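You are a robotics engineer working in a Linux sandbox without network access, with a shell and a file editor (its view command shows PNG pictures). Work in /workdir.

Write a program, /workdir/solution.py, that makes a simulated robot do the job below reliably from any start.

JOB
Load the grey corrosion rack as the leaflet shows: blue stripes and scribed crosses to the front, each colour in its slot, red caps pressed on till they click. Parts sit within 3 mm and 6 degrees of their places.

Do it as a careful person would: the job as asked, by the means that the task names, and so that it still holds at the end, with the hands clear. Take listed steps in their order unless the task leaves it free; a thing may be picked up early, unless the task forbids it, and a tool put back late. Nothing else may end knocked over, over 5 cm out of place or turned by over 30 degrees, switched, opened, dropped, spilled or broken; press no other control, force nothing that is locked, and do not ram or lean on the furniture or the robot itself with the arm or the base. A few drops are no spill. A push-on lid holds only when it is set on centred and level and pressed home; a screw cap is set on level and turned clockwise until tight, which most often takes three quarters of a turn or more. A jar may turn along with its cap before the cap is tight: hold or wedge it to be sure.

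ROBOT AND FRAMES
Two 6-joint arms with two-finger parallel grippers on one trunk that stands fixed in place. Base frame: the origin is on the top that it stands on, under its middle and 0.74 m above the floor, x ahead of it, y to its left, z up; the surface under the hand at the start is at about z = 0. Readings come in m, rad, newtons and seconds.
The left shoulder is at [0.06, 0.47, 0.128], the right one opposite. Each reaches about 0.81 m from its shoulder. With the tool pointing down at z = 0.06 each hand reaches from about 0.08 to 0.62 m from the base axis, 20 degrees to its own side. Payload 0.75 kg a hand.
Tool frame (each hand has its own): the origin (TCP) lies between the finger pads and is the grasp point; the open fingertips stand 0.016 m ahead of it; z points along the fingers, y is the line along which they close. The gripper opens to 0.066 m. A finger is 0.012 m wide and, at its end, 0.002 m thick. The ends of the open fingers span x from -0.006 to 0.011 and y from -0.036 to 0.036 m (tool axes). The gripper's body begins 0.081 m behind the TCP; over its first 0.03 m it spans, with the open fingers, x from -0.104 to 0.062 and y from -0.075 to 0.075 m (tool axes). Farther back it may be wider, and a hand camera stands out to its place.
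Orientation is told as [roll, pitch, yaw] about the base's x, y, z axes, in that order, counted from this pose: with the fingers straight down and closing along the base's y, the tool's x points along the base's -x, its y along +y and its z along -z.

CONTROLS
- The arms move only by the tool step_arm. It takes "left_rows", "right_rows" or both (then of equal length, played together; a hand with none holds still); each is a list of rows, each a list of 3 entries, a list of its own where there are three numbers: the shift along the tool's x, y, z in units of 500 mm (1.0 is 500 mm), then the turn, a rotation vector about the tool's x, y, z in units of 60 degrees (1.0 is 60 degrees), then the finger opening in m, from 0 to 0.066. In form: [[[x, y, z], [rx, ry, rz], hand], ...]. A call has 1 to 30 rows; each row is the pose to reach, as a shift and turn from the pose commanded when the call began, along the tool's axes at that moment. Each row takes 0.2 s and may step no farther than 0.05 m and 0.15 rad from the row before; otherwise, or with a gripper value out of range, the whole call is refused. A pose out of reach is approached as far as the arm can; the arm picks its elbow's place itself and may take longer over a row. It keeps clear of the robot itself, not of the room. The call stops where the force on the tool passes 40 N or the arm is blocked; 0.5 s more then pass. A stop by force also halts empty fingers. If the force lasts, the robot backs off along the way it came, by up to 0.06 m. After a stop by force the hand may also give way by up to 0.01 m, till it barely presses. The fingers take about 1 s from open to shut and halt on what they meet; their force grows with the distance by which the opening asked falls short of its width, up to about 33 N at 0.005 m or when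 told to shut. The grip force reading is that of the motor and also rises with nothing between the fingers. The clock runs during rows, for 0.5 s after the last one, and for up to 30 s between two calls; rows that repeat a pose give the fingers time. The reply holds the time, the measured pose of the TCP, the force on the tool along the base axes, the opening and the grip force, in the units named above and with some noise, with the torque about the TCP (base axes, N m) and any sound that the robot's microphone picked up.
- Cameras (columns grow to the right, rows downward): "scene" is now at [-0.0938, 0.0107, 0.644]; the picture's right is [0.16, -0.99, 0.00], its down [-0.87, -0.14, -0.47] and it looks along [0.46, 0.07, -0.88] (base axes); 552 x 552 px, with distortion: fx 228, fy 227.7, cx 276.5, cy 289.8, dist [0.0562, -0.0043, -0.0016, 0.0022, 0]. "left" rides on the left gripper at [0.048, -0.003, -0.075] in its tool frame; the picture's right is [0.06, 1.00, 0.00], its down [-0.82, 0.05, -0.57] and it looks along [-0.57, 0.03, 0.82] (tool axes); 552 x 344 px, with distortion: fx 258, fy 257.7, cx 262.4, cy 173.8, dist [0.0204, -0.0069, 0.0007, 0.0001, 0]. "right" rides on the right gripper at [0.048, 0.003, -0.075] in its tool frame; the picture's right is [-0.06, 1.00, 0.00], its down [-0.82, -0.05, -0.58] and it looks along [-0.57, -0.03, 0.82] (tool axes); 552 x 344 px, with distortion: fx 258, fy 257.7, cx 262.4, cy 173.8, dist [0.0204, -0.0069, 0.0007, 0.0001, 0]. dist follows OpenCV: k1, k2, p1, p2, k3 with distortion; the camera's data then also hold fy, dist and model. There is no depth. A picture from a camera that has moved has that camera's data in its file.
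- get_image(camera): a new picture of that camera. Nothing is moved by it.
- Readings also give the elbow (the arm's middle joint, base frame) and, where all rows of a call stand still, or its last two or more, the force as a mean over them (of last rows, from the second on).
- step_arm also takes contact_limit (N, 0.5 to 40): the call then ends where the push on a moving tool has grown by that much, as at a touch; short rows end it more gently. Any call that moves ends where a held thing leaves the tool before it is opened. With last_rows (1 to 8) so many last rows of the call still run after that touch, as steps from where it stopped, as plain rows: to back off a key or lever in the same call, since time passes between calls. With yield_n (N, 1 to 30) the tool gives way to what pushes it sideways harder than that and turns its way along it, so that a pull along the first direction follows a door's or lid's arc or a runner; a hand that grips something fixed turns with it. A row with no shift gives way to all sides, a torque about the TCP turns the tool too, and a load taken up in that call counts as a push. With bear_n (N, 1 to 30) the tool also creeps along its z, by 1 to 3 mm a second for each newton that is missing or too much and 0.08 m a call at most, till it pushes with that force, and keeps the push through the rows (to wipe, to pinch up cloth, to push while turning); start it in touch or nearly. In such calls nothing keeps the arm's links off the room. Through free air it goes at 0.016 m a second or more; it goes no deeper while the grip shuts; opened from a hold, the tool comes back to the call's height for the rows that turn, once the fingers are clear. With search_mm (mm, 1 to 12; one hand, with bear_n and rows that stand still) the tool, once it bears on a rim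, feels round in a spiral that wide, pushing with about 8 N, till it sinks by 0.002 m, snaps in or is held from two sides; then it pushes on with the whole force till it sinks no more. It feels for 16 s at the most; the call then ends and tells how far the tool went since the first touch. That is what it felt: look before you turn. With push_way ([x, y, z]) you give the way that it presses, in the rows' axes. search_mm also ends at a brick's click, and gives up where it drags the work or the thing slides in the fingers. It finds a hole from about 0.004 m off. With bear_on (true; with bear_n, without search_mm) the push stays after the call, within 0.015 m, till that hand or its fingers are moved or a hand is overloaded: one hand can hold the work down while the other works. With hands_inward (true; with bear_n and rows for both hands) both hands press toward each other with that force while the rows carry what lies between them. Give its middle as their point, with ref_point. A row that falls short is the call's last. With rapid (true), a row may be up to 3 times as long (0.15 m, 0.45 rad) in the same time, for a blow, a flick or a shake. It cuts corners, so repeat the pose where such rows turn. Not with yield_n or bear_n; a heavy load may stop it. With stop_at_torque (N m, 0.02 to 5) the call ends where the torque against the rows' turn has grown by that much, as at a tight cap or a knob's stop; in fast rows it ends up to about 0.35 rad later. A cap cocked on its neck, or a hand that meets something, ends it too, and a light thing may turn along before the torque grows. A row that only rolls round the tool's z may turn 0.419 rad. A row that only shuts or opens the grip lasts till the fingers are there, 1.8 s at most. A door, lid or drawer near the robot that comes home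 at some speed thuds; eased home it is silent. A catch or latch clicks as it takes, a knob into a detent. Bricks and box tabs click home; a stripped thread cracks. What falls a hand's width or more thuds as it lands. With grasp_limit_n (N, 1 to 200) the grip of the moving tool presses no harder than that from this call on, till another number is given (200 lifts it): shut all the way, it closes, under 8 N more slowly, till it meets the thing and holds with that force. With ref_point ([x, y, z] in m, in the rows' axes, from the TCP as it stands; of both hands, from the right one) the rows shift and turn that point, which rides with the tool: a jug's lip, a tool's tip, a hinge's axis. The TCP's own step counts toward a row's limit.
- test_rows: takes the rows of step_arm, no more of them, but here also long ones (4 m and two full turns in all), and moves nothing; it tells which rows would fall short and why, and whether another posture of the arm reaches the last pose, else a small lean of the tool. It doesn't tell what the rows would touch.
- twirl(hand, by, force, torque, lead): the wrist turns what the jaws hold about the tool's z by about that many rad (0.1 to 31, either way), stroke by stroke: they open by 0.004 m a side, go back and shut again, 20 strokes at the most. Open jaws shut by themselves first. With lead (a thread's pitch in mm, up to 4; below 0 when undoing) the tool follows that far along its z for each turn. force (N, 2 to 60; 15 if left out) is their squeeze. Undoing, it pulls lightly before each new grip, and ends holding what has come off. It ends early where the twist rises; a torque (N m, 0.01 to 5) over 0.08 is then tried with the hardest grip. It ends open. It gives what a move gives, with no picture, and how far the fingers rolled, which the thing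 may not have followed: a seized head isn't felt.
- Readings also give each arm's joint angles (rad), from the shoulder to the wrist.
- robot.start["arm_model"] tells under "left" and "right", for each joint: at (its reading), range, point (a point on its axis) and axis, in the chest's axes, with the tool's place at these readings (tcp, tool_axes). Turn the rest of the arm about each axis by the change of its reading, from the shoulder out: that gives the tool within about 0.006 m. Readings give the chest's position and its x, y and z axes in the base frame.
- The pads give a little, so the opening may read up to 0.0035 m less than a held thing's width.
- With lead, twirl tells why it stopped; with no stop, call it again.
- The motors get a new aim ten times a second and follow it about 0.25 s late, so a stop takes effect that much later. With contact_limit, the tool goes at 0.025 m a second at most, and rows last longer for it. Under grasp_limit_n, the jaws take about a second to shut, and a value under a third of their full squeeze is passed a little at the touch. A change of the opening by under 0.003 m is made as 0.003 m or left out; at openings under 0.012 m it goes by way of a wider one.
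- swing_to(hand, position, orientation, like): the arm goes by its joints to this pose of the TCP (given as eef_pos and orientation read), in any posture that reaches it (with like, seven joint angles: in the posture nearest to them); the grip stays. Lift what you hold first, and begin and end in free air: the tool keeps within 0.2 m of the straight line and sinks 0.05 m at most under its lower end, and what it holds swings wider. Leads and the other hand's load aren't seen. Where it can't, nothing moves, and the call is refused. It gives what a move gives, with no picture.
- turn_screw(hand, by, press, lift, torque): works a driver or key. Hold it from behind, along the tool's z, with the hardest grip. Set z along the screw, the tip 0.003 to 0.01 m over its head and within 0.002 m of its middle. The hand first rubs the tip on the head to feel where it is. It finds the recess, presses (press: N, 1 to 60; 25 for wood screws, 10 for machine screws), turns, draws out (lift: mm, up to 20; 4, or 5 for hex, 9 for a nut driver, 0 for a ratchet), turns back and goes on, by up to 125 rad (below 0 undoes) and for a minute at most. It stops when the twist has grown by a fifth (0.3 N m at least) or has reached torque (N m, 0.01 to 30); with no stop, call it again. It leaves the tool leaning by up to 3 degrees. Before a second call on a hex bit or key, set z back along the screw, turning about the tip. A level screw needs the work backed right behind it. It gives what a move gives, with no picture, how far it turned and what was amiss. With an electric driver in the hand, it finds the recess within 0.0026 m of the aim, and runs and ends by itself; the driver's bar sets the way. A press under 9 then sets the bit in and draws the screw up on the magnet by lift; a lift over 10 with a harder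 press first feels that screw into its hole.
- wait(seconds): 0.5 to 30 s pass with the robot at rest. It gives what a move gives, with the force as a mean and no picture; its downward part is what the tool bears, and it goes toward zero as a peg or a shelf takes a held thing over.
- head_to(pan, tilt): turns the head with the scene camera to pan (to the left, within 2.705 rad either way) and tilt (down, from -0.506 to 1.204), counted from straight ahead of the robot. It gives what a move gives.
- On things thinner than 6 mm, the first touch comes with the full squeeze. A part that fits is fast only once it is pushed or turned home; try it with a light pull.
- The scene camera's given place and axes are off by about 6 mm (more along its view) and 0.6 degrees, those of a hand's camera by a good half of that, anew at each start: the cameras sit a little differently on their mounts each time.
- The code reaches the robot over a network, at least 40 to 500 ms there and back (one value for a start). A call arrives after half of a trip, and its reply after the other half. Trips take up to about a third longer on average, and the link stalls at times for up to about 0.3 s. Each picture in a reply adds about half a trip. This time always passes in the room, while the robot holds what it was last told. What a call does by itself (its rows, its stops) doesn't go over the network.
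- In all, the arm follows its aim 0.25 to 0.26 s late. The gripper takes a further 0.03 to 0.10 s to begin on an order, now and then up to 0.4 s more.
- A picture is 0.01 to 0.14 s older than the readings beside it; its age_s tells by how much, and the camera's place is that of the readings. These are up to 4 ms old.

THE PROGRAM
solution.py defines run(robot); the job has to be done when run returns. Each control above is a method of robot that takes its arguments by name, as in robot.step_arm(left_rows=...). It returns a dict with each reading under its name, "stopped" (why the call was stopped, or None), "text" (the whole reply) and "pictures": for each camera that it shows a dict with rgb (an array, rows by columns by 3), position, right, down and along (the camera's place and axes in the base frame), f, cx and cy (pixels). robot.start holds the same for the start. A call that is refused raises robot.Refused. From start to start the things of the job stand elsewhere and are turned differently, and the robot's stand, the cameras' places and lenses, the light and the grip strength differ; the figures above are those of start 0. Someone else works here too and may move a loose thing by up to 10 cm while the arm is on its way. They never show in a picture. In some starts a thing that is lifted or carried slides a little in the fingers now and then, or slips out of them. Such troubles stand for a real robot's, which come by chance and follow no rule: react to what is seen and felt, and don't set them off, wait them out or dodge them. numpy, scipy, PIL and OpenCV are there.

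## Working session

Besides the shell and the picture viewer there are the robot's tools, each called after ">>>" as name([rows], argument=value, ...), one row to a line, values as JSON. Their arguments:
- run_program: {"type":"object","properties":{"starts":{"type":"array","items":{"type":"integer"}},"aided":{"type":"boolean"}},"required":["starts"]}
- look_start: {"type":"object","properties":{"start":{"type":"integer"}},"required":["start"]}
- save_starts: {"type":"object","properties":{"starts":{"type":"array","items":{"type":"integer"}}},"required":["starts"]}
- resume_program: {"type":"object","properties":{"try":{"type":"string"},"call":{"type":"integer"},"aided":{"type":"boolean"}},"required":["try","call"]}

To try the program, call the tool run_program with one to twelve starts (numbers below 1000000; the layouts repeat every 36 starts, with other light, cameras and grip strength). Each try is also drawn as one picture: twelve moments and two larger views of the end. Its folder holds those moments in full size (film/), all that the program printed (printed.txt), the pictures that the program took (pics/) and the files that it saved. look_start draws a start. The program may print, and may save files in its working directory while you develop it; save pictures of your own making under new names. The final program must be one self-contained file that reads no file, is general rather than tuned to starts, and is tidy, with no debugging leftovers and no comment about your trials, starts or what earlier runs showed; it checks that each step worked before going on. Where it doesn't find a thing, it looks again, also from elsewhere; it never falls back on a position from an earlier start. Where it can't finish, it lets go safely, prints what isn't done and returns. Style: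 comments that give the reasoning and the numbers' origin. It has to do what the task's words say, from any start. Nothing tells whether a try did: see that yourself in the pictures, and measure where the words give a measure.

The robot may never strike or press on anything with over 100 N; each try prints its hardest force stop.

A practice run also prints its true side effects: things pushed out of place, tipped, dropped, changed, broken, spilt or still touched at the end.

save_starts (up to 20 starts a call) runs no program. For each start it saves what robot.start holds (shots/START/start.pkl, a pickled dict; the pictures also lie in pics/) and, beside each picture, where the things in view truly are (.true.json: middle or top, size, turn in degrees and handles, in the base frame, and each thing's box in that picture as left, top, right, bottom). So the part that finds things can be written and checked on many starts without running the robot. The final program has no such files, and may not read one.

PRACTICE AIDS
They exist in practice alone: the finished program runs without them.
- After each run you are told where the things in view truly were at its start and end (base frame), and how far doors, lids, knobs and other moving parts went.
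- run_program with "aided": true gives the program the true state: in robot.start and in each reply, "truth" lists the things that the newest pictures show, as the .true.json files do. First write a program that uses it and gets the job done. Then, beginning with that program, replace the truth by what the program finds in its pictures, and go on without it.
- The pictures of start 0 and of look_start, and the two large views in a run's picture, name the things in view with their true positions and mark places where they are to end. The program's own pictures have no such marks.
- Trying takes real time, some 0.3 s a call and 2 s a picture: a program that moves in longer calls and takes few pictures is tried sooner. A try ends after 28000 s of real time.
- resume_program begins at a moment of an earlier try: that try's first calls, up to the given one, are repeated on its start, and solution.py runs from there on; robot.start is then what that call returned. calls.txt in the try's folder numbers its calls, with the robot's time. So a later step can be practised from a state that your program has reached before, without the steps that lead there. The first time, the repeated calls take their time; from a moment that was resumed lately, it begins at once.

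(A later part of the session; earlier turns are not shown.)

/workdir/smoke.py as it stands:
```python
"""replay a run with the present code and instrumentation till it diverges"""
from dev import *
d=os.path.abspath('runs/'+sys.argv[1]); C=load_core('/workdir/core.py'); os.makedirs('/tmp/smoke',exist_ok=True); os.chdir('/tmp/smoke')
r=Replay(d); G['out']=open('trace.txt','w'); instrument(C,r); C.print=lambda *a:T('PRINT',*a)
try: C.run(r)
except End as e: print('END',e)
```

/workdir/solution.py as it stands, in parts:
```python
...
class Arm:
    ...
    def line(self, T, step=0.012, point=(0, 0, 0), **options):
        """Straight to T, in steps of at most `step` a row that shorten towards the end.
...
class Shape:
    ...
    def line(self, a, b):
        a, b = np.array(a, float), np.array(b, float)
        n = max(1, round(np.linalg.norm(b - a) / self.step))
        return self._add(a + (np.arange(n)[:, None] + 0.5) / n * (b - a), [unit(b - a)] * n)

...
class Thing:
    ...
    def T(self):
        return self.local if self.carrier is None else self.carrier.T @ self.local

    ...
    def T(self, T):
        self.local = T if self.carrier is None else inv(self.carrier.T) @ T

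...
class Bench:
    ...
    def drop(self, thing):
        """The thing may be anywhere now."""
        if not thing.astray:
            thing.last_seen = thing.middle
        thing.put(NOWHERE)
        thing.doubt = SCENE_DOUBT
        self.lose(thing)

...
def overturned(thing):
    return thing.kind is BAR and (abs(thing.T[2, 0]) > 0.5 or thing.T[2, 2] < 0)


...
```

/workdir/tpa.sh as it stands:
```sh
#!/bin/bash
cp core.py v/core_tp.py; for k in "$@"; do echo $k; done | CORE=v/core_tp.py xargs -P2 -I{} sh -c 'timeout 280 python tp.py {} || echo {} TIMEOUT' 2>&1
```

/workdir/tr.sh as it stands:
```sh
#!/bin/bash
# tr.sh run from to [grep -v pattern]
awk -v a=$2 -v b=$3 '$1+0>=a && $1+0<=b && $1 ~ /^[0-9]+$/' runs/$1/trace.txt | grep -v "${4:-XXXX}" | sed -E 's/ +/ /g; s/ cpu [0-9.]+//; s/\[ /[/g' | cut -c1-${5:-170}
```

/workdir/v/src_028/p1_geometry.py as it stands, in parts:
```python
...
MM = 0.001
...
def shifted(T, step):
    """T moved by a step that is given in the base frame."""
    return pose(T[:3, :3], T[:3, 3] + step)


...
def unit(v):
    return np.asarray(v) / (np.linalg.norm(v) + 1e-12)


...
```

```bash
cd /workdir; cat src/p8_job.py
```

```text
from p7_bench import *


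# ----------------------------------------------------------------------------------------------
# Handling one part
# ----------------------------------------------------------------------------------------------

def feet(thing):
    """The points of a held thing that have to meet their place, in the tool frame."""
    half = {BAR: PEG_Y, PANEL: 25}.get(thing.kind, 0) * MM
    return apply(thing.local, [(0, half, 0), (0, -half, 0)])


def overturned(thing):
    return thing.kind is BAR and (abs(thing.T[2, 0]) > 0.5 or thing.T[2, 2] < 0)


def clasped(thing, tool, gap):
    """Does the thing touch the fingers' inner faces at this opening, without sticking in them?"""
    faces = np.array([(x, side * inner, z) for side in (1, -1) for z in range(-20, 17, 2)
                      for low, high, inner in [[np.interp(z, FINGER[::-1, 0], c) for c in FINGER[::-1, 1:4].T]]
                      for x in np.linspace(low, high, 6)]) * MM
    faces[:, 1] += np.repeat((1, -1), len(faces) // 2) * (gap + 0.7 * MM) / 2
    least = thing.shape.distance(apply(inv(thing.T) @ tool, faces)).reshape(2, -1).min(1)
    return abs(least.mean()) < 1.3 * MM


class Fitter(Bench):

    # ---- taking ------------------------------------------------------------------------------

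    def pick(self, plan):
        arm, thing, grasp, station = plan.arm, plan.thing, plan.grasp, plan.pick
        tool = lambda: thing.T @ station.place.local @ inv(grasp.local)
        back, planned = at(z=-APPROACH), tool()
        arm.fingers(grasp.opening)
        self.travel(arm, arm.solve(tool() @ back, station.q))
        view = self.view(arm)
        self.update(view)
        if not self.look_again(view, thing):
            self.lose(thing)
            raise Trouble(f"the {thing} is not where it was")
        if exceeds(difference(planned, tool()), 6, 15):
            raise Trouble(f"the {thing} lies otherwise than it seemed")
        arm.line(tool() @ at(z=-0.03), step=0.02, rest=False)
        if not arm.settle(tool(), [(0, 0, 0.008)], 1.0 * MM, 1.8 * MM):
            arm.line(arm.T @ back)
            self.lose(thing)
            raise Trouble(f"the fingers met something on their way to the {thing}")
        if thing.kind is PANEL and not thing.seat:
            # A panel that lies flat is only 2 mm high, so the fingertips have to rest on the top.
            arm.line(shifted(tool(), -UP * 6 * MM), 2 * MM)
        arm.fingers(0.0, grasp_limit_n=grasp.grip.force)
        if not arm.grips(grasp.grip.width * MM):
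            found = arm.gap
            arm.fingers(grasp.opening)
            arm.line(arm.T @ back)
            self.lose(thing)
            raise Trouble(f"the fingers closed to {found / MM:.0f} mm on the {thing}")
        # The pads centre the thing between them and turn it flat against them.
        local = inv(arm.T) @ thing.T @ station.place.local
        off = difference(STANDING, local @ inv(grasp.local)) * (1, 0, 1, 0, 1, 0)
        out = way_out(thing.T, station.place.depth) * (station.place.depth + SLIDE[thing.kind])
        thing.put(arm.T @ nudged(STANDING, off) @ grasp.local, arm)
        arm.held, arm.grasp, arm.load = thing, grasp, MASS.get(thing.kind, 0.0)
        arm.tied, arm.stops = STANDING, 0
        arm.line(shifted(arm.T, out), step=0.008, rest=False)

    def look_again(self, view, thing):
        """Measure a thing just before it is taken."""
        if thing.kind is PANEL and thing.seat:
            # The panel is seen edge on from here, so what holds it tells more.
            held = self.confirm([view], self.stand if thing.carrier is self.stand else self.rack, 12 * MM)
            return self.in_seat([view], thing) > FOUND - 0.2 * bool(held)
        if thing.kind is CAP and not thing.seat:
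            recognise(view, thing, self.things, view.project(thing.middle)[0], 10 * MM)
        if not self.confirm([view], thing, 10 * MM):
            return False
        fit([view], [thing], self.things, at(*thing.middle), spread((3, 3, 0.7), (0.3, 0.3, 5)), (2, 1.5))
        return True

    def show(self, arm):
        """A panel that lay on its cross may have been taken by the wrong end, which its back does
        not tell. So its front is held up to the other hand's camera."""
        thing, other, side = arm.held, self.other(arm), SIDE[arm.hand]
        self.park(other)
        room, centred = self.room(arm), at(*-thing.shape.middle) @ inv(thing.local)
        found = [q for yaw, spin in product((40, 70, 100), range(0, 360, 45)) for q in arm.solutions(
            at(0.36, 0.1 * side, 0.25, side * yaw * DEG) @ pose(rot_x(spin * DEG)) @ centred) if room.free(arm, q)]
        self.travel(arm, min(found, key=strain, default=arm.q))
        self.face(other, apply(thing.T, thing.shape.corners), (0.22, 0.28), 25, [heading(thing.T[:3, 0])])
        views, held = self.views([other]), thing.T
        if self.confirm(views, thing, 15 * MM):
            seen = thing.T
            orient(views, thing, self.things)
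            thing.T = held @ inv(seen) @ thing.T
        if not np.allclose(thing.T, held):
            raise Trouble(f"the {thing} was taken by the wrong end")

    def in_seat(self, views, thing):
        """Measure how a seated thing stands, within the play that its seat leaves it."""
        shift, turn = {BAR: (0.4, 0.15), PANEL: (1.0, (0.7, 2, 0.7))}.get(thing.kind, (0.4, (1, 1, 0.01)))
        home = thing.T
        return fit(views, [thing], self.things, home @ at(z=thing.seat.home.depth / 2), spread(shift, turn), expected=home)[0]

    # ---- putting -----------------------------------------------------------------------------

    def tie(self, views, base):
        """Correct the cameras on this thing, or on what carries it; returns the first one's change."""
        own = views[0].T
        while base and base.carrier:
            base = base.carrier
        if base:
            if not (self.confirm(views, base, 0) or self.confirm(views, base, 0.03)):
                self.lose(base)
                raise Trouble(f"the {base} is not where it was")
            for view in views:
                self.align(view, base, spread(0.7, 0.15))
        return views[0].T @ inv(own)

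    def stereo(self, arm, seat):
        """Pictures from the working hand and the watching one."""
        views = self.views([arm, self.other(arm)])
        return views, self.tie(views, seat.carrier)

    def measure_held(self, arm, seat, way=(), caution=0.07):
        """Find the seat and the held thing anew. The thing may have slid or swung between the pads,
        or been pushed back by one of these steps, but that has to fit better by `caution`.
        Returns whether it has."""
        views, correction = self.stereo(arm, seat)
        carrier = seat.carrier
        if carrier and carrier.kind in (ROD, TUBE) and self.in_seat(views, carrier) < FOUND - 0.2:
            if max(showing(view, carrier, self.things) for view in views) == 1:
                self.verify(carrier, views)
        thing, frame = arm.held, correction @ arm.T
        expected, pads = frame @ inv(arm.tied) @ thing.local, frame @ at(PAD_MIDDLE_X, 0, 8 * MM)
        # The hand's own camera sees much of the thing in front of the fingers.
        views[0].free = np.ones_like(views[0].free)
        views[0].limbs += [Thing(FINGERS[side], frame @ at(y=side * (arm.gap / 2 + 1.5 * MM))) for side in FINGERS]

        def weigh(T):
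            thing.T, far = T, exceeds(difference(expected, T), 6, 8)
            share = fit(views, [thing], self.things, frame, spread((3, 0.6, 3), (0.7, 4, 0.7)),
                        expected=T if far else expected)[0]
            moved = exceeds(difference(expected, thing.T), 4, 5)
            return share - caution * moved - 0.3 * (not clasped(thing, frame, arm.gap)), moved, thing.T

        down, results = frame[2, 1] * frame[:3, 1] - UP, [(FOUND - 0.1, False, expected), weigh(expected)]
        steps = [*np.outer(np.arange(0, SLIDE[thing.kind], 15 * MM), down), *way]
        for swings in ([0], [-25, 25], [-50, 50, -75, 75]):
            for swing, step in product(swings, steps):
                thing.T = pads @ pose(rot_y(swing * DEG)) @ inv(pads) @ shifted(expected, step)
                results += map(weigh, sweep(views, thing, self.things, pads))
            score, moved, thing.T = max(results, key=lambda result: result[0])
            if score > FOUND:
                break

        arm.tied = inv(arm.T) @ frame
        return moved

    def slot_entry(self, arm, T):
        """A slot is only 2 mm longer than a panel. So the panel is canted and dips one corner in,
        well inside the slot's end, then slides till that corner bears on the end; levelled from
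        there, the other corner cannot miss. T: the panel's pose with its foot in the slot's mouth.
        Returns the tool's poses on this way, if there is room for them."""
        room, local, ways = Room(self.obstacles()), arm.held.local, []
        for end in (1, -1):
            corner = at(y=end * 25 * MM)
            poses = [T @ at(0, -end * inward * MM, height * MM) @ corner @ pose(rot_x(-end * 6 * DEG))
                     @ inv(corner) @ inv(local) for inward, height in ((3, 5.5), (3, -3), (-2.5, -5.5))]
            found = [q for tool in poses[1:] for q in arm.solutions(tool, 0.05) if np.abs(q - arm.q).max() < 0.7]
            if len(found) == 2 and strain(found[1]) < np.inf:
                spare = min(room.spare(arm, q, arm.gap, 5 * MM) for q in found)
                ways += [(strain(found[1]) - spare / (2 * MM), poses)] * bool(spare > 0)
        return min(ways, key=lambda way: way[0], default=(0, []))[1]

    def insert(self, arm, seat, place):
        """Lower the held thing into the seat. Whether it went in shows in how far it sank."""
        thing, depth = arm.held, place.depth

        def goal(height, aside=(0, 0, 0)):
            T = seat.pose(place.local)
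            return shifted(T, way_out(T, depth) * height + aside) @ inv(thing.local)

        def height():
            T = seat.pose(place.local)
            return max((apply(arm.T, feet(thing)) - T[:3, 3]) @ way_out(T, depth))

        planned, on_pegs = goal(0), thing.kind is BAR and depth
        tolerance = {FUNNEL: 1.2, CAP: 0.5}.get(thing.kind, 0.7) * MM if depth else 2 * MM
        # Aiming 9 mm into the mouth presses with about 10 N if the thing sits on the rim instead.
        probe = max(depth - 9 * MM, -2 * MM)
        entered = depth - 3.8 * MM if depth else 3 * MM
        back = way_out(seat.pose(place.local), depth)
        pushed = [back * step for step in np.arange(depth, 10 * MM, -18 * MM)]
        asides = [(0, 0), (0, 0), (0, 1), (0, -1), (1, 0), (-1, 0)]
        for attempt, aside in enumerate(np.c_[asides, np.zeros(len(asides))] * 1.3 * MM):
            self.measure_held(arm, seat, caution=0.02 if attempt % 2 else 0.07)
            if exceeds(difference(planned, goal(0)), 8, 7):
                raise Trouble(f"the {thing} has slid in the fingers")
            middle, gap = feet(thing).mean(0), arm.gap
            entry = thing.kind is PANEL and depth and self.slot_entry(arm, goal(depth, aside) @ thing.local)
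            above, *dips = entry or [goal(depth + 5.5 * MM, aside)]
            if arm.settle(above, feet(thing), tolerance, 2.5 * MM):
                for T in dips + [goal(probe, aside)]:
                    arm.line(T, 3 * MM, middle)
            if on_pegs:
                # One end may have gone down alone while the bar swung between the pads.
                self.measure_held(arm, seat)
            if height() < entered and abs(arm.gap - gap) < 1.5 * MM:
                if probe > 0:
                    arm.line(goal(0, aside), 5 * MM, middle)
                # A thing that binds when it is well in slides home as it is let go. One that sat
                # on the rim may have been pushed up between the pads instead of going in.
                if on_pegs or height() < max(3 * MM, 0.25 * depth, depth - 14 * MM) and (
                        not self.measure_held(arm, seat, pushed)
                        or not exceeds(difference(seat.pose(place.local), thing.T), 3.5, 10)):
                    return
            if on_pegs:
                self.unpeg(arm, goal(depth + 10 * MM))
            else:
                arm.line(shifted(arm.T, back * (depth + 10 * MM - min(height(), depth))), 5 * MM)
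        raise Trouble(f"the {thing} does not go into its seat")

    def unpeg(self, arm, level):
        """Lift a bar off its pegs and level it meanwhile. A tilted bar binds on its peg and would
        lift the rack, so one that does not follow is to be let go."""
        for T in (nudged(arm.T, difference(arm.T, level) / 2), level):
            arm.line(T, 4 * MM)
            if arm.T[2, 3] < T[2, 3] - 6.5 * MM:
                arm.stops = CAUGHT
                raise Trouble("the bar binds on a peg")

    def let_go(self, arm, seat, place):
        thing = arm.held
        arm.relax()
        arm.fingers(arm.grasp.opening)
        arm.held, arm.load = None, 0.0
        if place.depth:
            thing.put(seat.pose(place.local if seat in self.sources else None), seat.carrier, seat)
        else:
            thing.put(seat.pose(place.local), seat.carrier)
        thing.doubt = 0.5 * MM if place.depth else 3 * MM
        if overturned(thing):
            self.drop(thing)
        arm.line(arm.T @ at(z=-APPROACH), rest=False)

    def watch(self, arm, points, busy, ways):
        """The other hand looks on from the side, which the working hand's camera cannot do."""
        other = self.other(arm)
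        other.watching = self.face(other, points, (0.25, 0.31), 35, ways, busy, stay=1.5)
        if not other.watching:
            self.park(other)

    def carry_out(self, plan):
        arm, thing, seat, place = plan.arm, plan.thing, plan.seat, plan.put.place
        T = seat.pose(place.local)
        # To be seen: the seat's mouth, and the lower half of the part as it hovers above that.
        mouth = shifted(T, way_out(T, place.depth) * place.depth)
        width, above = thing.shape.corners[:, 1].max(), SLIDE[thing.kind]
        heights = 0.008, above, above + thing.shape.middle[2]
        sights = apply(mouth, list(product((-0.01, 0.01), (-width, width), heights)))
        busy = [q for station in (plan.pick, plan.put) if station for q in ladder(arm, station.q)[::-3]]
        across = heading(arm.true_pose(plan.put.q)[:3, 1])
        ways = [heading(T[:3, 0])] if plan.grasp.grip is GRIPS[PANEL][0] else [across, across + np.pi]
        face_down = bool(plan.pick) and thing.kind is PANEL and thing.T[2, 0] > 0.7
        if not face_down:
            self.watch(arm, sights, busy + [plan.put.q], ways)
        if plan.pick:
            self.pick(plan)
        if face_down:
            self.show(arm)
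        if place.depth:
            thing.haunts[seat] = place.local if seat in self.sources else seat.home.local
        T = seat.pose(place.local)
        hover = shifted(T, way_out(T, place.depth) * (place.depth + above)) @ inv(thing.local)
        self.travel(arm, arm.solve(hover, plan.put.q))
        if not self.other(arm).watching:
            self.watch(arm, sights, [plan.put.q], ways)
        arm.clicked = False
        self.insert(arm, seat, place)
        released = thing.T
        self.let_go(arm, seat, place)
        released, thing.clicked = inv(thing.T) @ released, arm.clicked
        if place.depth:
            self.verify(thing, self.stereo(arm, seat)[0], released)

    def sits(self, views, thing, guesses):
        """Measure a thing in its seat, starting from each of these poses relative to its home.
        Returns the share of edges found, and whether it is askew."""
        home, results = thing.T, []
        turn = {BAR: (1, 0.5, 1), PANEL: (3, 4, 2)}.get(thing.kind, (4, 4, 0.01))
        for guess in guesses:
            thing.T = start = home @ guess
            share = fit(views, [thing], self.things, start @ at(z=thing.seat.home.depth), spread(2.5, turn))[0]
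            if thing.kind in VIVID and max(coverage(view, thing, self.things) for view in views) < 0.25:
                share = 0.0
            T, thing.T = thing.T, home
            results.append((share - 0.08 * thing.off_home(T), thing.off_home(T)))
        return max(results)

    def verify(self, thing, views, released=STANDING):
        """See that a thing is home in its seat. In doubt, look again from other sides, and make
        out from all these pictures how it lies."""
        closer, seen = self.close_views(thing), []
        while views[0]:
            share, askew = self.sits(views, thing, [STANDING, released])
            if thing.kind is PANEL:
                askew |= np.nansum([crossed(view, thing, self.things) for view in views]) < 0
            if share > FOUND + 0.05 and not askew:
                return
            views = [next(closer, None)]
            if views[0]:
                self.tie(views, thing.carrier)
                seen += views
        if seen and max(showing(view, thing, self.things) for view in seen) > 0.7:
            seat, thing.last_seen = thing.seat, thing.middle
            thing.haunts[seat] = thing.local
            if self.make_out(seen, thing, thing.middle) < FOUND - 0.1:
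                thing.put(NOWHERE)
                self.drop(thing)
            if thing.seat is not seat or thing.askew:
                raise Trouble(f"the {thing} is not home in its seat")

    # ---- pressing a cap home -----------------------------------------------------------------

    def press(self, cap):
        """Push on the cap with the shut fingertips till it clicks. The hand slants along its own
        arm's plane, since the wrist gives way sideways far more than in that plane."""
        top = lambda: apply(cap.T, (0, 0, 21 * MM))
        options = []
        for arm, tilt in product(self.arms, range(0, 60, 5)):
            R = tool_pose(top(), heading(top() - shoulder(arm.hand)), tilt * DEG)[:3, :3]
            tip = np.array([PAD_MIDDLE_X + min(tilt, 5) * MM, 0, FINGERTIP_Z])
            options += [(strain(q) + (tilt / 20) ** 2, arm, R, tip, q)
                        for q in arm.solutions(pose(R, top() + UP * 0.022 - R @ tip))]
        if not options:
            raise Trouble("no hand reaches the cap")
        _, arm, R, tip, q = min(options, key=lambda option: option[0])
        sights = top() + np.array(list(product((-0.012, 0.012), (-0.012, 0.012), (-0.02, 0))))
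        self.watch(arm, sights, ladder(arm, q)[::-3] + [q], heading(R[:, 1]) + np.array([0, np.pi]))
        self.travel(arm, q)
        self.in_seat(self.stereo(arm, cap.seat)[0], cap.carrier)
        arm.fingers(0.0, grasp_limit_n=200)
        arm.settle(pose(R, top() + UP * 4 * MM - R @ tip), [tip], 1.0 * MM, 2.5 * MM)
        arm.line(pose(R, top() - UP * 2 * MM - R @ tip), 3 * MM, tip)
        # The springs of the joints give the force: their aims lead by torque over stiffness.
        touch, spot, arm.clicked = arm.q, apply(arm.T, tip), False
        J = jacobian(arm.hand, touch)
        J[:3] += np.cross(J[3:].T, R @ tip).T
        rest, drift, last = touch - arm.lag(touch)[0], np.zeros(6), arm.aim
        for force in (10, 16, 22, 26, 29, 32):
            aim = rest + J[:3].T @ (-force * UP) / STIFFNESS - drift
            try:
                arm.send(list(np.linspace(last, aim, 4)[1:]))
            finally:
                cap.clicked = arm.clicked       # the click counts even if the push ends in a stop
            if cap.clicked:
                break
            drift += np.linalg.lstsq(J, np.r_[(apply(arm.T, tip) - spot) * (1, 1, 0), vector_of(arm.T[:3, :3] @ R.T)], rcond=None)[0]
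            last = aim
        arm.send(list(np.linspace(arm.aim, rest, 4)[1:]))
        arm.line(shifted(arm.T, UP * 0.022), rest=False)
        cap.clicked = arm.clicked
        if not cap.clicked:
            raise Trouble("the cap did not click")

    # ---- shoving a part to where it can be taken ---------------------------------------------

    def shove(self, thing, arm, q, step):
        """Lower the shut fingertips beside the thing and sweep them along this step."""
        start = arm.true_pose(q)
        arm.fingers(0.0, grasp_limit_n=200)
        self.travel(arm, arm.solve(start @ at(z=-APPROACH), q))
        arm.line(start @ at(z=-0.02), step=0.02, rest=False)
        arm.settle(start, [(0, 0, FINGERTIP_Z)], 1.5 * MM, 1.5 * MM)
        arm.line(shifted(start, step), 4 * MM)
        arm.line(shifted(arm.T, -6 * MM * unit(step)) @ at(z=-APPROACH), rest=False)
        thing.T, thing.doubt = shifted(thing.T, step - SHOVE_GAP * unit(step)), 1.5 * SCENE_DOUBT
```

```bash
cd /workdir; ./tr.sh 029_start29 560 800 'fit' 170 | head -150
```

```text
 560 916 line [-0.8 0. -1.1] 5mrad gap 1.1 ~
 564 922 measure_held -> False
 565 926 line [-0.2 -1.3 -0.2] 2mrad gap 1.1 
 566 927 line [0.3 -0.1 -0.6] 2mrad gap 1.1 
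 567 929 line [-0.2 0.3 0.8] 2mrad gap 1.1 
 568 931 line [0.9 -0.6 0.8] 4mrad gap 1.1 
 569 933 line [-0.7 1.1 -0.3] 3mrad gap 1.1 
 572 934 measure_held -> False
 574 938 fingers 28 -> 27.9
 575 940 line [1.5 0.6 0.1] 5mrad gap 27.9 ~
 578 941 sits green panel 0.64 askew False cross [nan, 0.85]
 578 941 verify green panel -> None
 578 941 choose 
 578 941 MOVE right yellow panel [233. 125. 14.] -> [348. -17. 30.] cost 2.7 (g1.4 pick 0.0 put 1.3) slant 40 cam low open 28 depth 9 q [1.3 0.6 1.4 -0.1 0.5 0.1] [0.8 0.
 580 948 fingers 28 -> 27.9
 583 951 look_again yellow panel -> True
 584 953 line [0.3 0. -0.3] 3mrad gap 27.9 ~
 585 955 line [0.3 1.4 0.5] 4mrad gap 27.9 
 586 956 line [-0.1 1. -0.2] 5mrad gap 27.9 
 587 958 fingers 0 -> 1.1
 588 960 line [-0.8 0.2 -1.3] 3mrad gap 1.1 ~
 592 966 measure_held -> True
 593 969 line [-0.8 -0.6 0.1] 7mrad gap 1.1 
 594 970 line [-0.7 -0.5 0.2] 7mrad gap 1.1 
 595 972 line [0.7 -0.1 1. ] 4mrad gap 1.1 
 596 974 line [0.3 -0.1 -0.3] 4mrad gap 1.1 
 597 976 line [1. -3. -0.3] 11mrad gap 1.1 
 598 978 line [0.3 0.2 -0.1] 13mrad gap 1.1 
 601 979 measure_held -> False
 603 982 fingers 28 -> 27.9
 604 984 line [-1. -0.5 -3.6] 16mrad gap 27.9 ~
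 607 986 sits yellow panel 0.51 askew False cross [nan, 0.28]
 607 986 verify yellow panel -> None
 607 986 choose 
 607 986 MOVE right green panel [189. 196. 14.] -> [282. -197. 30.] cost 2.0 (g1.0 pick 0.0 put 0.9) slant 40 cam low open 28 depth 9 q [1.4 0.8 1. -0.1 0.7 0.2] [0.5 -0.
 609 992 fingers 28 -> 27.9
 612 996 look_again green panel -> True
 613 998 line [0.1 -0.6 -1. ] 4mrad gap 27.9 ~
 614 1000 line [0.5 1. 0.2] 3mrad gap 27.9 
 615 1001 line [-0.7 0.1 -0.6] 6mrad gap 27.9 
 616 1002 fingers 0 -> 1.1
 617 1005 line [-0.8 -0.3 -3.1] 8mrad gap 1.1 ~
 622 1017 measure_held -> True
 622 1017 PRINT Trying again, as the green panel has slid in the fingers.
 622 1017 RECOVER
 623 1019 fingers 0 -> 1.1
 623 1019 choose 
 623 1019 MOVE right green panel [290. -190. 62.] -> [280. -196. 30.] cost 4.7 (g0.0 pick 0.0 put 0.7) slant 42 cam low open 28 depth 15 q 0 [0.4 0.1 2.2 0.9 1. -1.6]
 627 1022 measure_held -> False
 628 1025 line [1.7 -0.3 -0.5] 5mrad gap 1.1 
 629 1026 line [-0.6 -0.9 0. ] 7mrad gap 1.1 
 630 1028 line [-0.8 -0.8 0.3] 10mrad gap 1.1 
 631 1029 line [0.7 -0.2 0.3] 2mrad gap 1.1 
 632 1031 line [3.5 1.3 3.3] 10mrad gap 1.1 
 633 1033 line [-0.7 1.8 0.5] 9mrad gap 1.1 
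 634 1035 line [-0.6 -1.6 -1.7] 8mrad gap 1.1 
 635 1037 line [1.2 0.6 0.3] 5mrad gap 1.1 
 638 1038 measure_held -> False
 640 1042 fingers 28 -> 27.9
 641 1044 line [-0.4 -1.3 -1.2] 8mrad gap 27.9 ~
 644 1045 sits green panel 0.80 askew False cross [nan, 1.13]
 644 1045 verify green panel -> None
 644 1045 choose 
 644 1045 MOVE left yellow panel [246. 175. 13.] -> [282. -136. 29.] cost 1.6 (g1.0 pick 0.3 put 0.2) slant 40 cam low open 28 depth 15 q [-0.7 -0. 2.3 -0.9 0.9 1.9] [-1.
 646 1051 fingers 66 -> 65.9
 647 1052 fingers 28 -> 27.9
 650 1057 look_again yellow panel -> True
 651 1059 line [1. 0.1 0.4] 5mrad gap 27.9 ~
 652 1061 line [-1.1 2.3 -1.1] 4mrad gap 27.9 
 653 1062 line [2.2 -0.9 1.2] 5mrad gap 27.9 
 654 1064 line [-1.4 1.2 0.1] 3mrad gap 27.9 
 655 1065 line [0.4 0.3 -0.6] 6mrad gap 27.9 
 656 1066 fingers 0 -> 1.1
 657 1068 line [-1. -0.2 0.5] 6mrad gap 1.1 ~
 661 1073 measure_held -> True
 661 1073 PRINT Trying again, as the yellow panel has slid in the fingers.
 661 1073 RECOVER
 662 1076 fingers 0 -> 1.1
 662 1076 choose 
 662 1076 MOVE left yellow panel [293. -126. 73.] -> [282. -136. 29.] cost 4.7 (g0.0 pick 0.0 put 0.7) slant 40 cam low open 28 depth 15 q 0 [-1. 0.9 0.8 -0.6 1.1 0.7]
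 667 1082 measure_held -> False
 668 1085 line [0.8 -0.6 0.7] 3mrad gap 1.1 
 669 1086 line [-0.2 -0.4 0.3] 2mrad gap 1.1 
 670 1088 line [-0.6 -1.2 0.5] 4mrad gap 1.1 
 671 1090 line [-0.7 -2.3 0.8] 8mrad gap 1.1 
 672 1092 line [-0.4 0.2 0.4] 2mrad gap 1.1 
 673 1094 line [-1.1 0.4 -1.2] 6mrad gap 1.1 
 676 1095 measure_held -> False
 678 1099 fingers 28 -> 27.9
 679 1101 line [-1.9 0.1 2.1] 4mrad gap 27.9 ~
 682 1102 sits yellow panel 0.83 askew False cross [nan, 2.38]
 682 1102 verify yellow panel -> None
 682 1102 choose 
 682 1102 MOVE left red panel [209. 251. 14.] -> [282. -76. 29.] cost 1.3 (g0.2 pick 0.1 put 1.0) slant 20 cam low open 28 depth 9 q [-0.8 -0.3 2.4 -0.4 0.9 1.4] [-1.1 0.
 683 1104 fingers 28 -> 27.9
 686 1108 look_again red panel -> True
 687 1110 line [-1.3 0. 0.2] 6mrad gap 27.9 ~
 688 1112 line [-1.1 -0. -1. ] 3mrad gap 27.9 
 689 1113 line [0.5 -1.6 0.7] 8mrad gap 27.9 
 690 1115 line [-0. 0.8 -0.4] 5mrad gap 27.9 
 691 1116 fingers 0 -> 1.1
 692 1118 line [-0.9 0.8 0.9] 4mrad gap 1.1 ~
 697 1124 measure_held -> True
 697 1124 PRINT Trying again, as the red panel has slid in the fingers.
 697 1124 RECOVER
 698 1126 fingers 0 -> 1.1
 698 1126 choose 
 698 1126 MOVE left red panel [291. -66. 80.] -> [232. 117. 13.] cost 1.6 (g0.0 pick 0.0 put 0.1) slant 20 cam low open 28 depth 17 q 0 [-1. 0.1 2. -0.3 0.9 1.1]
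 704 1140 measure_held -> False
 705 1143 line [-0.4 -0.9 0.2] 4mrad gap 1.1 
 706 1144 line [0.2 -1. 0.4] 1mrad gap 1.1 
 707 1146 line [-0.1 -0.1 0. ] 3mrad gap 1.1 
 708 1148 line [0.2 -1.2 2.6] 6mrad gap 1.1 
 709 1150 line [1.7 0. 4.7] 12mrad gap 1.1 
 710 1152 line [1.3 -2.9 8.7] 25mrad gap 1.1 
 711 1154 line [-0.2 1.9 0.7] 1mrad gap 1.1 
 714 1155 measure_held -> False
 715 1158 line [-0.8 1.9 0.4] 5mrad gap 1.1 
 716 1159 line [-0.8 -0.9 0.2] 6mrad gap 1.1 
 717 1161 line [0.3 -0. -0. ] 4mrad gap 1.1 
 718 1163 line [-0.4 0.1 2.5] 8mrad gap 1.1 
 719 1165 line [2.1 -0.9 5. ] 13mrad gap 1.1 
 720 1167 line [1.2 -3.4 8.8] 22mrad gap 1.1 
 721 1169 line [0.6 0.2 1.5] 6mrad gap 1.1 
 724 1170 measure_held -> False
 725 1173 line [-0.8 0.2 0.1] 5mrad gap 1.1 
 726 1175 line [-0.2 -0.1 -0.1] 4mrad gap 1.1 
 727 1177 line [-0.4 -0.4 3. ] 5mrad gap 1.1 
 728 1179 line [1.9 -0.9 4.9] 14mrad gap 1.1 
 729 1181 line [1.1 -3.1 8.8] 27mrad gap 1.1 
 730 1183 line [0.7 0.6 0.9] 4mrad gap 1.1 
 733 1184 measure_held -> False
 734 1187 line [-0.3 0.7 0. ] 3mrad gap 1.1 
 735 1188 line [-0.3 0.1 0.1] 3mrad gap 1.1 
 736 1190 line [-0.6 -0.4 3.1] 8mrad gap 1.1 
 737 1192 line [2.3 -1.9 5.1] 18mrad gap 1.1 
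 738 1195 line [1.3 -3.6 9.5] 24mrad gap 1.1 
 739 1197 line [0.3 -0.8 1.7] 6mrad gap 1.1 
 742 1198 measure_held -> False
 743 1200 line [-0.5 -0. 0.3] 3mrad gap 1.1 
 744 1203 line [-0.7 0.8 1.5] 3mrad gap 1.1 
 745 1205 line [1.5 0.7 3.9] 10mrad gap 1.1 
 746 1207 line [1.2 -2.5 7.7] 23mrad gap 1.1 
 747 1209 line [0.3 -0.6 1.2] 5mrad gap 1.1 
 750 1210 measure_held -> False
 751 1213 line [0.1 -0.3 0.1] 5mrad gap 1.1 
 752 1215 line [-0.5 0.4 0.8] 5mrad gap 1.1 
 753 1217 line [0.5 0.1 2.1] 7mrad gap 1.1 
 754 1220 line [-0.4 -3.9 7.5] 20mrad gap 1.1 
 755 1222 line [-1.6 0.6 1.2] 5mrad gap 1.1 
```

```bash
cd /workdir; cat runs/036_start39/printed.txt runs/036_start40/printed.txt; cat hq.py; cat dev.py
```

```text
Trying again, as the fingers closed to 0 mm on the bar.
Trying again, as the left arm was stopped: stopped in row 8 (left hand): the held thing left the tool; the commanded pose is now the measured one.
Trying again, as the green panel has slid in the fingers.
Trying again, as the green panel has slid in the fingers.
Trying again, as the green panel has slid in the fingers.
The rack is loaded.
Trying again, as the cap is not where it was.
Trying again, as the right arm was stopped: stopped in row 5 (right hand): the held thing left the tool; the commanded pose is now the measured one.
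Trying again, as the red panel has slid in the fingers.
Trying again, as the green panel has slid in the fingers.
Trying again, as the green panel has slid in the fingers.
Trying again, as the green panel has slid in the fingers.
Trying again, as the yellow panel lies otherwise than it seemed.
Trying again, as the red panel has slid in the fingers.
The rack is loaded.
"""hq.py run:call ... : replay measure_held, print the candidates, draw the chosen pose"""
from hs import *
ims=[]
for a in [a for a in sys.argv[1:] if ':' in a]:
    run,call=a.split(':'); j,(arm,seat)=get(run,int(call)); t=arm.held; V=[]; T0=t.T; f0=C.fit; st=C.Job.stereo
    def stereo(s,*x):
        out=st(s,*x); V[:]=out[0]; return out
    def fit(views,g,*x,**k):
        b=g[0].T; r=f0(views,g,*x,**k)
        if g[0] is t and '-v' in sys.argv:
            d=C.difference(T0,b); e=C.difference(T0,t.T); print('  ',(d[:3]*1e3).round(),np.degrees(d[3:]).round(),'->',(e[:3]*1e3).round(1),np.degrees(e[3:]).round(1),round(r[0],2),[len(v.edges_of(t,j.things)[0]) for v in views])
        return r
    C.Job.stereo=stereo; C.fit=fit; m=j.measure_held(arm,seat); C.Job.stereo=st; C.fit=f0
    e=C.difference(T0,t.T); print(a,t,m,(e[:3]*1e3).round(1),np.degrees(e[3:]).round(1))
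    ims+=[zoom(V[0],j.things,t.middle,120,2,only=[t],lab=a),cv2.resize(zoom(V[1],j.things,t.middle,40,6,only=[t]),(480,480))]
if '-q' not in sys.argv: mont(ims,'v/a.png',4,1)
"""Development harness: call log, trace, overlays, checkpoints, replay."""
import sys,os,pickle,time,traceback,glob,io
os.environ.setdefault('OMP_NUM_THREADS','1'); os.environ.setdefault('OPENBLAS_NUM_THREADS','1')
import numpy as np, cv2
cv2.setNumThreads(1)
np.set_printoptions(precision=1,suppress=True,linewidth=190)
def load_core(path):
    import types
    m=types.ModuleType('core'); sys.modules['core']=m; exec(compile(open(path).read(),path,'exec'),m.__dict__); return m
def pack(r):
    r=dict(r); r['pictures']={k:{**p,'rgb':cv2.imencode('.png',p['rgb'],[cv2.IMWRITE_PNG_COMPRESSION,1])[1]} for k,p in (r.get('pictures') or {}).items()}; return r
def unpack(r):
    r=dict(r); r['pictures']={k:{**p,'rgb':cv2.imdecode(p['rgb'],1)} for k,p in r['pictures'].items()}; return r
def read_log(d):
    f=open(d+'/log.pkl','rb'); L=[]
    while 1:
        try: L.append(pickle.load(f))
        except Exception: return L
class Logged:
    def __init__(s,robot):
        s.r=robot; s.start=robot.start; s.Refused=robot.Refused; s.f=open('log.pkl','wb'); s.n=0; s.clock=0; s.real={}
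        pickle.dump(('start',{},pack(robot.start)),s.f)
    def __getattr__(s,name):
        def call(**k):
            t=time.time(); s.n+=1
            try: r=getattr(s.r,name)(**k)
            except s.Refused as e: pickle.dump((name,k,str(e)),s.f); s.f.flush(); T('REFUSED',name,str(e)[:200]); raise
            a=s.real.setdefault(name,[0,0,0]); a[0]+=1; a[1]+=time.time()-t; a[2]+=r.get('clock',s.clock)-s.clock; s.clock=r.get('clock',s.clock)
            pickle.dump((name,k,pack(r)),s.f); s.f.flush()
            if r.get('stopped') or r.get('heard'): T('  !!',name,r.get('stopped'),r.get('heard'))
            return r
        return call
class End(BaseException): pass
class Replay:
    class Refused(Exception): pass
    def __init__(s,d,n=0): s.L=read_log(d); s.n=n; s.start=unpack(s.L[0][2]); s.clock=0; s.real={}
    def __getattr__(s,name):
        def call(**k):
            if name=='wait' and (s.n+1>=len(s.L) or s.L[s.n+1][0]!='wait'):
                return unpack([e[2] for e in s.L[:s.n+1] if isinstance(e[2],dict) and 'left_eef_pos' in e[2]][-1])
            s.n+=1
            if s.n>=len(s.L) or s.L[s.n][0]!=name or s.L[s.n][1].get('camera')!=k.get('camera'): raise End(f'{s.n} wanted {name} {k.get("camera")}')
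            r=s.L[s.n][2]
            if isinstance(r,str): raise s.Refused(r)
            s.clock=r.get('clock',s.clock); return unpack(r)
        return call
G={'out':sys.stdout,'robot':None,'views':[],'ov':'ov'}
def T(*a):
    r=G['robot']; print(f'{r.n if r else 0:4d} {r.clock if r else 0:4.0f}',*a,file=G['out'],flush=True)
def kinds(C): return {k.name+str(i):k for i,k in enumerate([C.RACK,C.TRAY,C.STAND,C.LEAFLET,C.BAR,C.ROD,C.CAP,C.TUBE,C.FUNNEL,C.PANEL,C.MOUNTS])}
def save(C,obj,path,robot):
    ids={id(k):n for n,k in kinds(C).items()}; ids.update({id(k.shape):'s'+n for n,k in kinds(C).items()}); ids[id(robot)]='robot'
    class P(pickle.Pickler):
        def persistent_id(s,o): return ids.get(id(o))
    with open(path,'wb') as f: P(f).dump(obj)
def load(C,path,robot=None):
    K=kinds(C); K.update({'s'+n:k.shape for n,k in list(K.items())}); K['robot']=robot
    class U(pickle.Unpickler):
        def persistent_load(s,i): return K[i]
    r=U(open(path,'rb')).load()
    for t in (r[0] if isinstance(r,tuple) else r).things: vars(t).setdefault('haunts',{t.seat:t.local} if t.seat else {})
    return r
def draw(v,things,s=2,rot=None,only=None):
    im=cv2.resize(v.rgb[...,::-1].clip(0,255).astype(np.uint8),None,fx=s,fy=s,interpolation=cv2.INTER_CUBIC)
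    for t in (only or things):
        for u in np.round((v.edges_of(t,things)[1]+.5)*s-.5).astype(int): im[u[1]:u[1]+1+(s>2),u[0]:u[0]+1+(s>2)]=(255,0,255) if im[min(u[1],len(im)-1),min(u[0],im.shape[1]-1)].min()>120 else (0,255,0)
    return np.ascontiguousarray(im[::-1,::-1]) if (v.height<400 if rot is None else rot) else im
def mmdeg(x): return np.r_[x[:3]*1e3,x[3:]*57.3]
def instrument(C,robot,ck=True,fits=True):
    G['robot']=robot; os.makedirs(G['ov'],exist_ok=True)
    fit0=C.fit
    def fit(views,group,others,frame,*a,**k):
        T0=group[0].T; r=fit0(views,group,others,frame,*a,**k)
        if fits and not G.get('quiet'): T(f'      fit {group[0]} {len(views)}v {r[0]:.2f}',mmdeg(C.difference(frame,group[0].T@C.inv(T0)@frame)))
        return r
    C.fit=fit
    def wrap(cls,name,pre=None,post=None):
        if not hasattr(cls,name): return
        f=getattr(cls,name)
        def g(*a,**k):
            if pre: pre(*a,**k)
            t=time.process_time()
            try: r=f(*a,**k)
            except Exception as e:
                if post: post(e,time.process_time()-t,*a,**k)
                raise
            if post: post(r,time.process_time()-t,*a,**k)
            return r
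        setattr(cls,name,g)
    def q0(*a,**k): G['quiet']=G.get('quiet',0)+1
    def q1(r,t,v,th,*a,**k): G['quiet']-=1; T(f'      recognise {th} {r:.2f}',th.T[:3,3]*1e3,th.T[:3,2])
    wrap(C,'recognise',q0,q1)
    def flush(job,tag):
        for n,v in G['views']:
            im=draw(v,job.things); cv2.putText(im,f'{n} {tag}',(4,22),0,.8,(0,255,255),2); cv2.imwrite(f'{G["ov"]}/{n:04d}.jpg',im,[1,88])
        G['views'].clear()
    G['flush']=flush
    def seen(r,t,job,*a,**k):
        if not isinstance(r,Exception): G['views'].append((robot.n,r))
    wrap(C.Bench,'picture',None,seen)
    def chk0(job,*a): chk(job,*a)
    def quiet(name):
        def post(r,t,job,*a,**k):
            T(f'   {name}',*[x for x in a if isinstance(x,C.Thing)],'->',f'{r:.2f}' if isinstance(r,float) else r,f'cpu {t:.1f}'); flush(job,name)
        return post
    def si(r,t,job,v,th,*a): T(f'   sits {th} {r[0]:.2f} askew {r[1]}',*(['cross',[round(float(C.crossed(x,th,job.things)),2) for x in v]] if th.kind is C.PANEL else []))
    wrap(C.Job,'sits',None,si)
    for n in ('look_again','measure_held','verify','inspect','find_rack','relocate','review','track_down','try_guesses','look_round','shove'): wrap(C.Job,n,None,quiet(n))
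    def mo(r,t,job,v,th,*a): G['quiet']=0; T(f'   make_out {th} {r:.2f}',th.middle*1e3,th.T[:3,2].round(2).tolist(),'seat' if th.seat else '','askew' if th.askew else '',f'cpu {t:.1f}')
    wrap(C.Job,'make_out',q0,mo)
    wrap(C.Job,'advance',chk0); wrap(C.Job,'recover',lambda j:(chk0(j),T('RECOVER')))
    def adj(r,t,job,*a):
        T('   adjust rms',np.sqrt((r**2).mean(1)),'rack',job.rack.T[:2,3]*1e3,f'{C.yaw_of(job.rack.T)*57.3:.1f} cpu {t:.1f}')
        for arm in job.arms: T('      ',arm.errors*1e3)
    wrap(C.Bench,'adjust',None,adj)
    def trav(job,arm,*a,**k):
        if job.floor and len(G['views'])and G['views'][-1][1].height<400:
            keep=[x for x in G['views'] if x[1].height>400]; G['views'][:]=[x for x in G['views'] if x[1].height<400]; flush(job,'cal'); G['views'][:]=keep
    wrap(C.Bench,'travel',trav)
    def chk(job,*a,**k):
        if ck:
            for arm in job.arms: arm.reply={k:v for k,v in arm.reply.items() if k!='pictures'}
            save(C,(job,a),f'ck{robot.n:04d}.pkl',robot)
    def co(job,p): T('MOVE',describe(C,p))
    wrap(C.Job,'carry_out',co); wrap(C.Job,'press',lambda j,c:T('PRESS'),quiet('press'))
    wrap(C.Job,'choose',None,lambda r,t,*a:T(f'   choose cpu {t:.1f}',r if isinstance(r,Exception) else ''))
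    wrap(C.Job,'survey',None,lambda r,t,job,*a:(chk(job),flush(job,'survey'),T(f'survey cpu {t:.1f}',mmdeg(job.scene_error))))
    def ln(r,t,arm,X,step=0,point=(0,0,0),**k): T('        line',(C.apply(arm.T,point)-C.apply(X,point))*1e3,f'{np.linalg.norm(C.difference(arm.T,X)[3:])*1e3:.0f}mrad gap {arm.gap*1e3:.1f}','' if k.get('rest',1) else '~')
    wrap(C.Arm,'line',None,ln)
    wrap(C.Arm,'fingers',None,lambda r,t,arm,o,**k:T(f'        fingers {o*1e3:.0f} -> {arm.gap*1e3:.1f}'))
def describe(C,p):
    g=p.grasp.local; e=p.put.place.local
    return f'{p.arm.hand} {p.thing} {(p.thing.T[:3,3]*1e3).round()} -> {(p.seat.pose()[:3,3]*1e3).round()} cost {p.cost:.1f} (g{p.grasp.cost:.1f} pick {p.pick.cost if p.pick else 0:.1f} put {p.put.cost:.1f}) slant {np.degrees(np.arccos(np.clip(-g[2,2],-1,1))):.0f} cam {"low" if g[0,2]<0 else "high"} open {p.grasp.opening*1e3:.0f} depth {p.put.place.depth*1e3:.0f} q {p.pick.q if p.pick else 0} {p.put.q}'
def main(robot,script):
    import shutil; shutil.copy('/workdir/core.py','core_used.py')
    C=load_core('core_used.py'); r=Logged(robot); G['out']=open('trace.txt','w'); instrument(C,r); t=time.time()
    out=sys.stdout
    said=[]
    def pr(*a,**k): T('PRINT',*a); said.append(' '.join(map(str,a)))
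    C.print=pr
    try: script(C,r)
    except Exception: T(traceback.format_exc()); print(traceback.format_exc()[-200:])
    import collections; print('; '.join(f'{s[:70]} x{n}' for s,n in list(collections.Counter(said).items())[:10]))
    T(f'done real {time.time()-t:.0f} cpu {time.process_time():.0f}',{k:np.round(v).tolist() for k,v in r.real.items()})
def start_no(): return int(os.getcwd().split('start')[-1])
def resume(C,robot,path,base):
    open('base.txt','w').write(str(base))
    j,a=load(C,path,robot); fresh=C.Job(robot)
    for k,v in vars(fresh).items(): vars(j).setdefault(k,v)
    for arm,f in zip(j.arms,fresh.arms):
        for k,v in vars(f).items(): vars(arm).setdefault(k,v)
    for t in j.things:
        for k,v in vars(C.Thing(t.kind,t.local)).items(): vars(t).setdefault(k,v)
        t.failures=[]
    for k in [k for k in j.seats if k[1] in C.ROWS and not any(j.occupant(s) for s in j.seats[k])]: del j.seats[k]
    j.attempts.clear()
    if j.lost: j.recover()
    j.begin=lambda:None; C.Job.__getstate__=lambda s:{k:v for k,v in vars(s).items() if k!='begin'}
    J=C.Job
    class Once:
        def __call__(s,robot): C.Job=J; return j
    C.Job=Once(); C.run(robot)
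```

```bash
cd /workdir; python pa.py <<'E'
@@ 8
        if overturned(thing):
            self.drop(thing)
====
        if overturned(thing):
            # It stands on an edge. Drawn back level, the upper finger tips it over the right way.
            self.drop(thing)
            arm.line(shifted(arm.T, -20 * MM * unit(arm.T[:3, 2] * (1, 1, 0))), 5 * MM, rest=False)
@@ 9
ATTEMPTS = 10           # moves and mishaps for one seat before it is given up
====
ATTEMPTS = 20           # moves and recoveries for one seat before it is given up
@@ 9
        self.seats, self.attempts = {}, Counter()


====
        self.seats, self.attempts = {}, Counter()

E
grep -n "def unit" -A3 src/p1_geometry.py; python build.py; python smoke.py 024_start12 | tail -2; ./tpa.sh 0 | tail -3; python res.py; cat solution.py
```

```text
98:def unit(v):
99-    return np.asarray(v) / (np.linalg.norm(v) + 1e-12)
100-
101-
END 79 wanted swing_to None
0 rR2 rR1 cR4 cR2 tL2 tR0 fL1 fR1 bL3 bL1 pL3 pL1 pL1 pL3 pL0 pL0 pL1 pL1 cpu 31
import sys; sys.path[:0]=['/workdir']
import dev
def script(C,robot): C.run(robot)
def run(robot): dev.main(robot,script)
```

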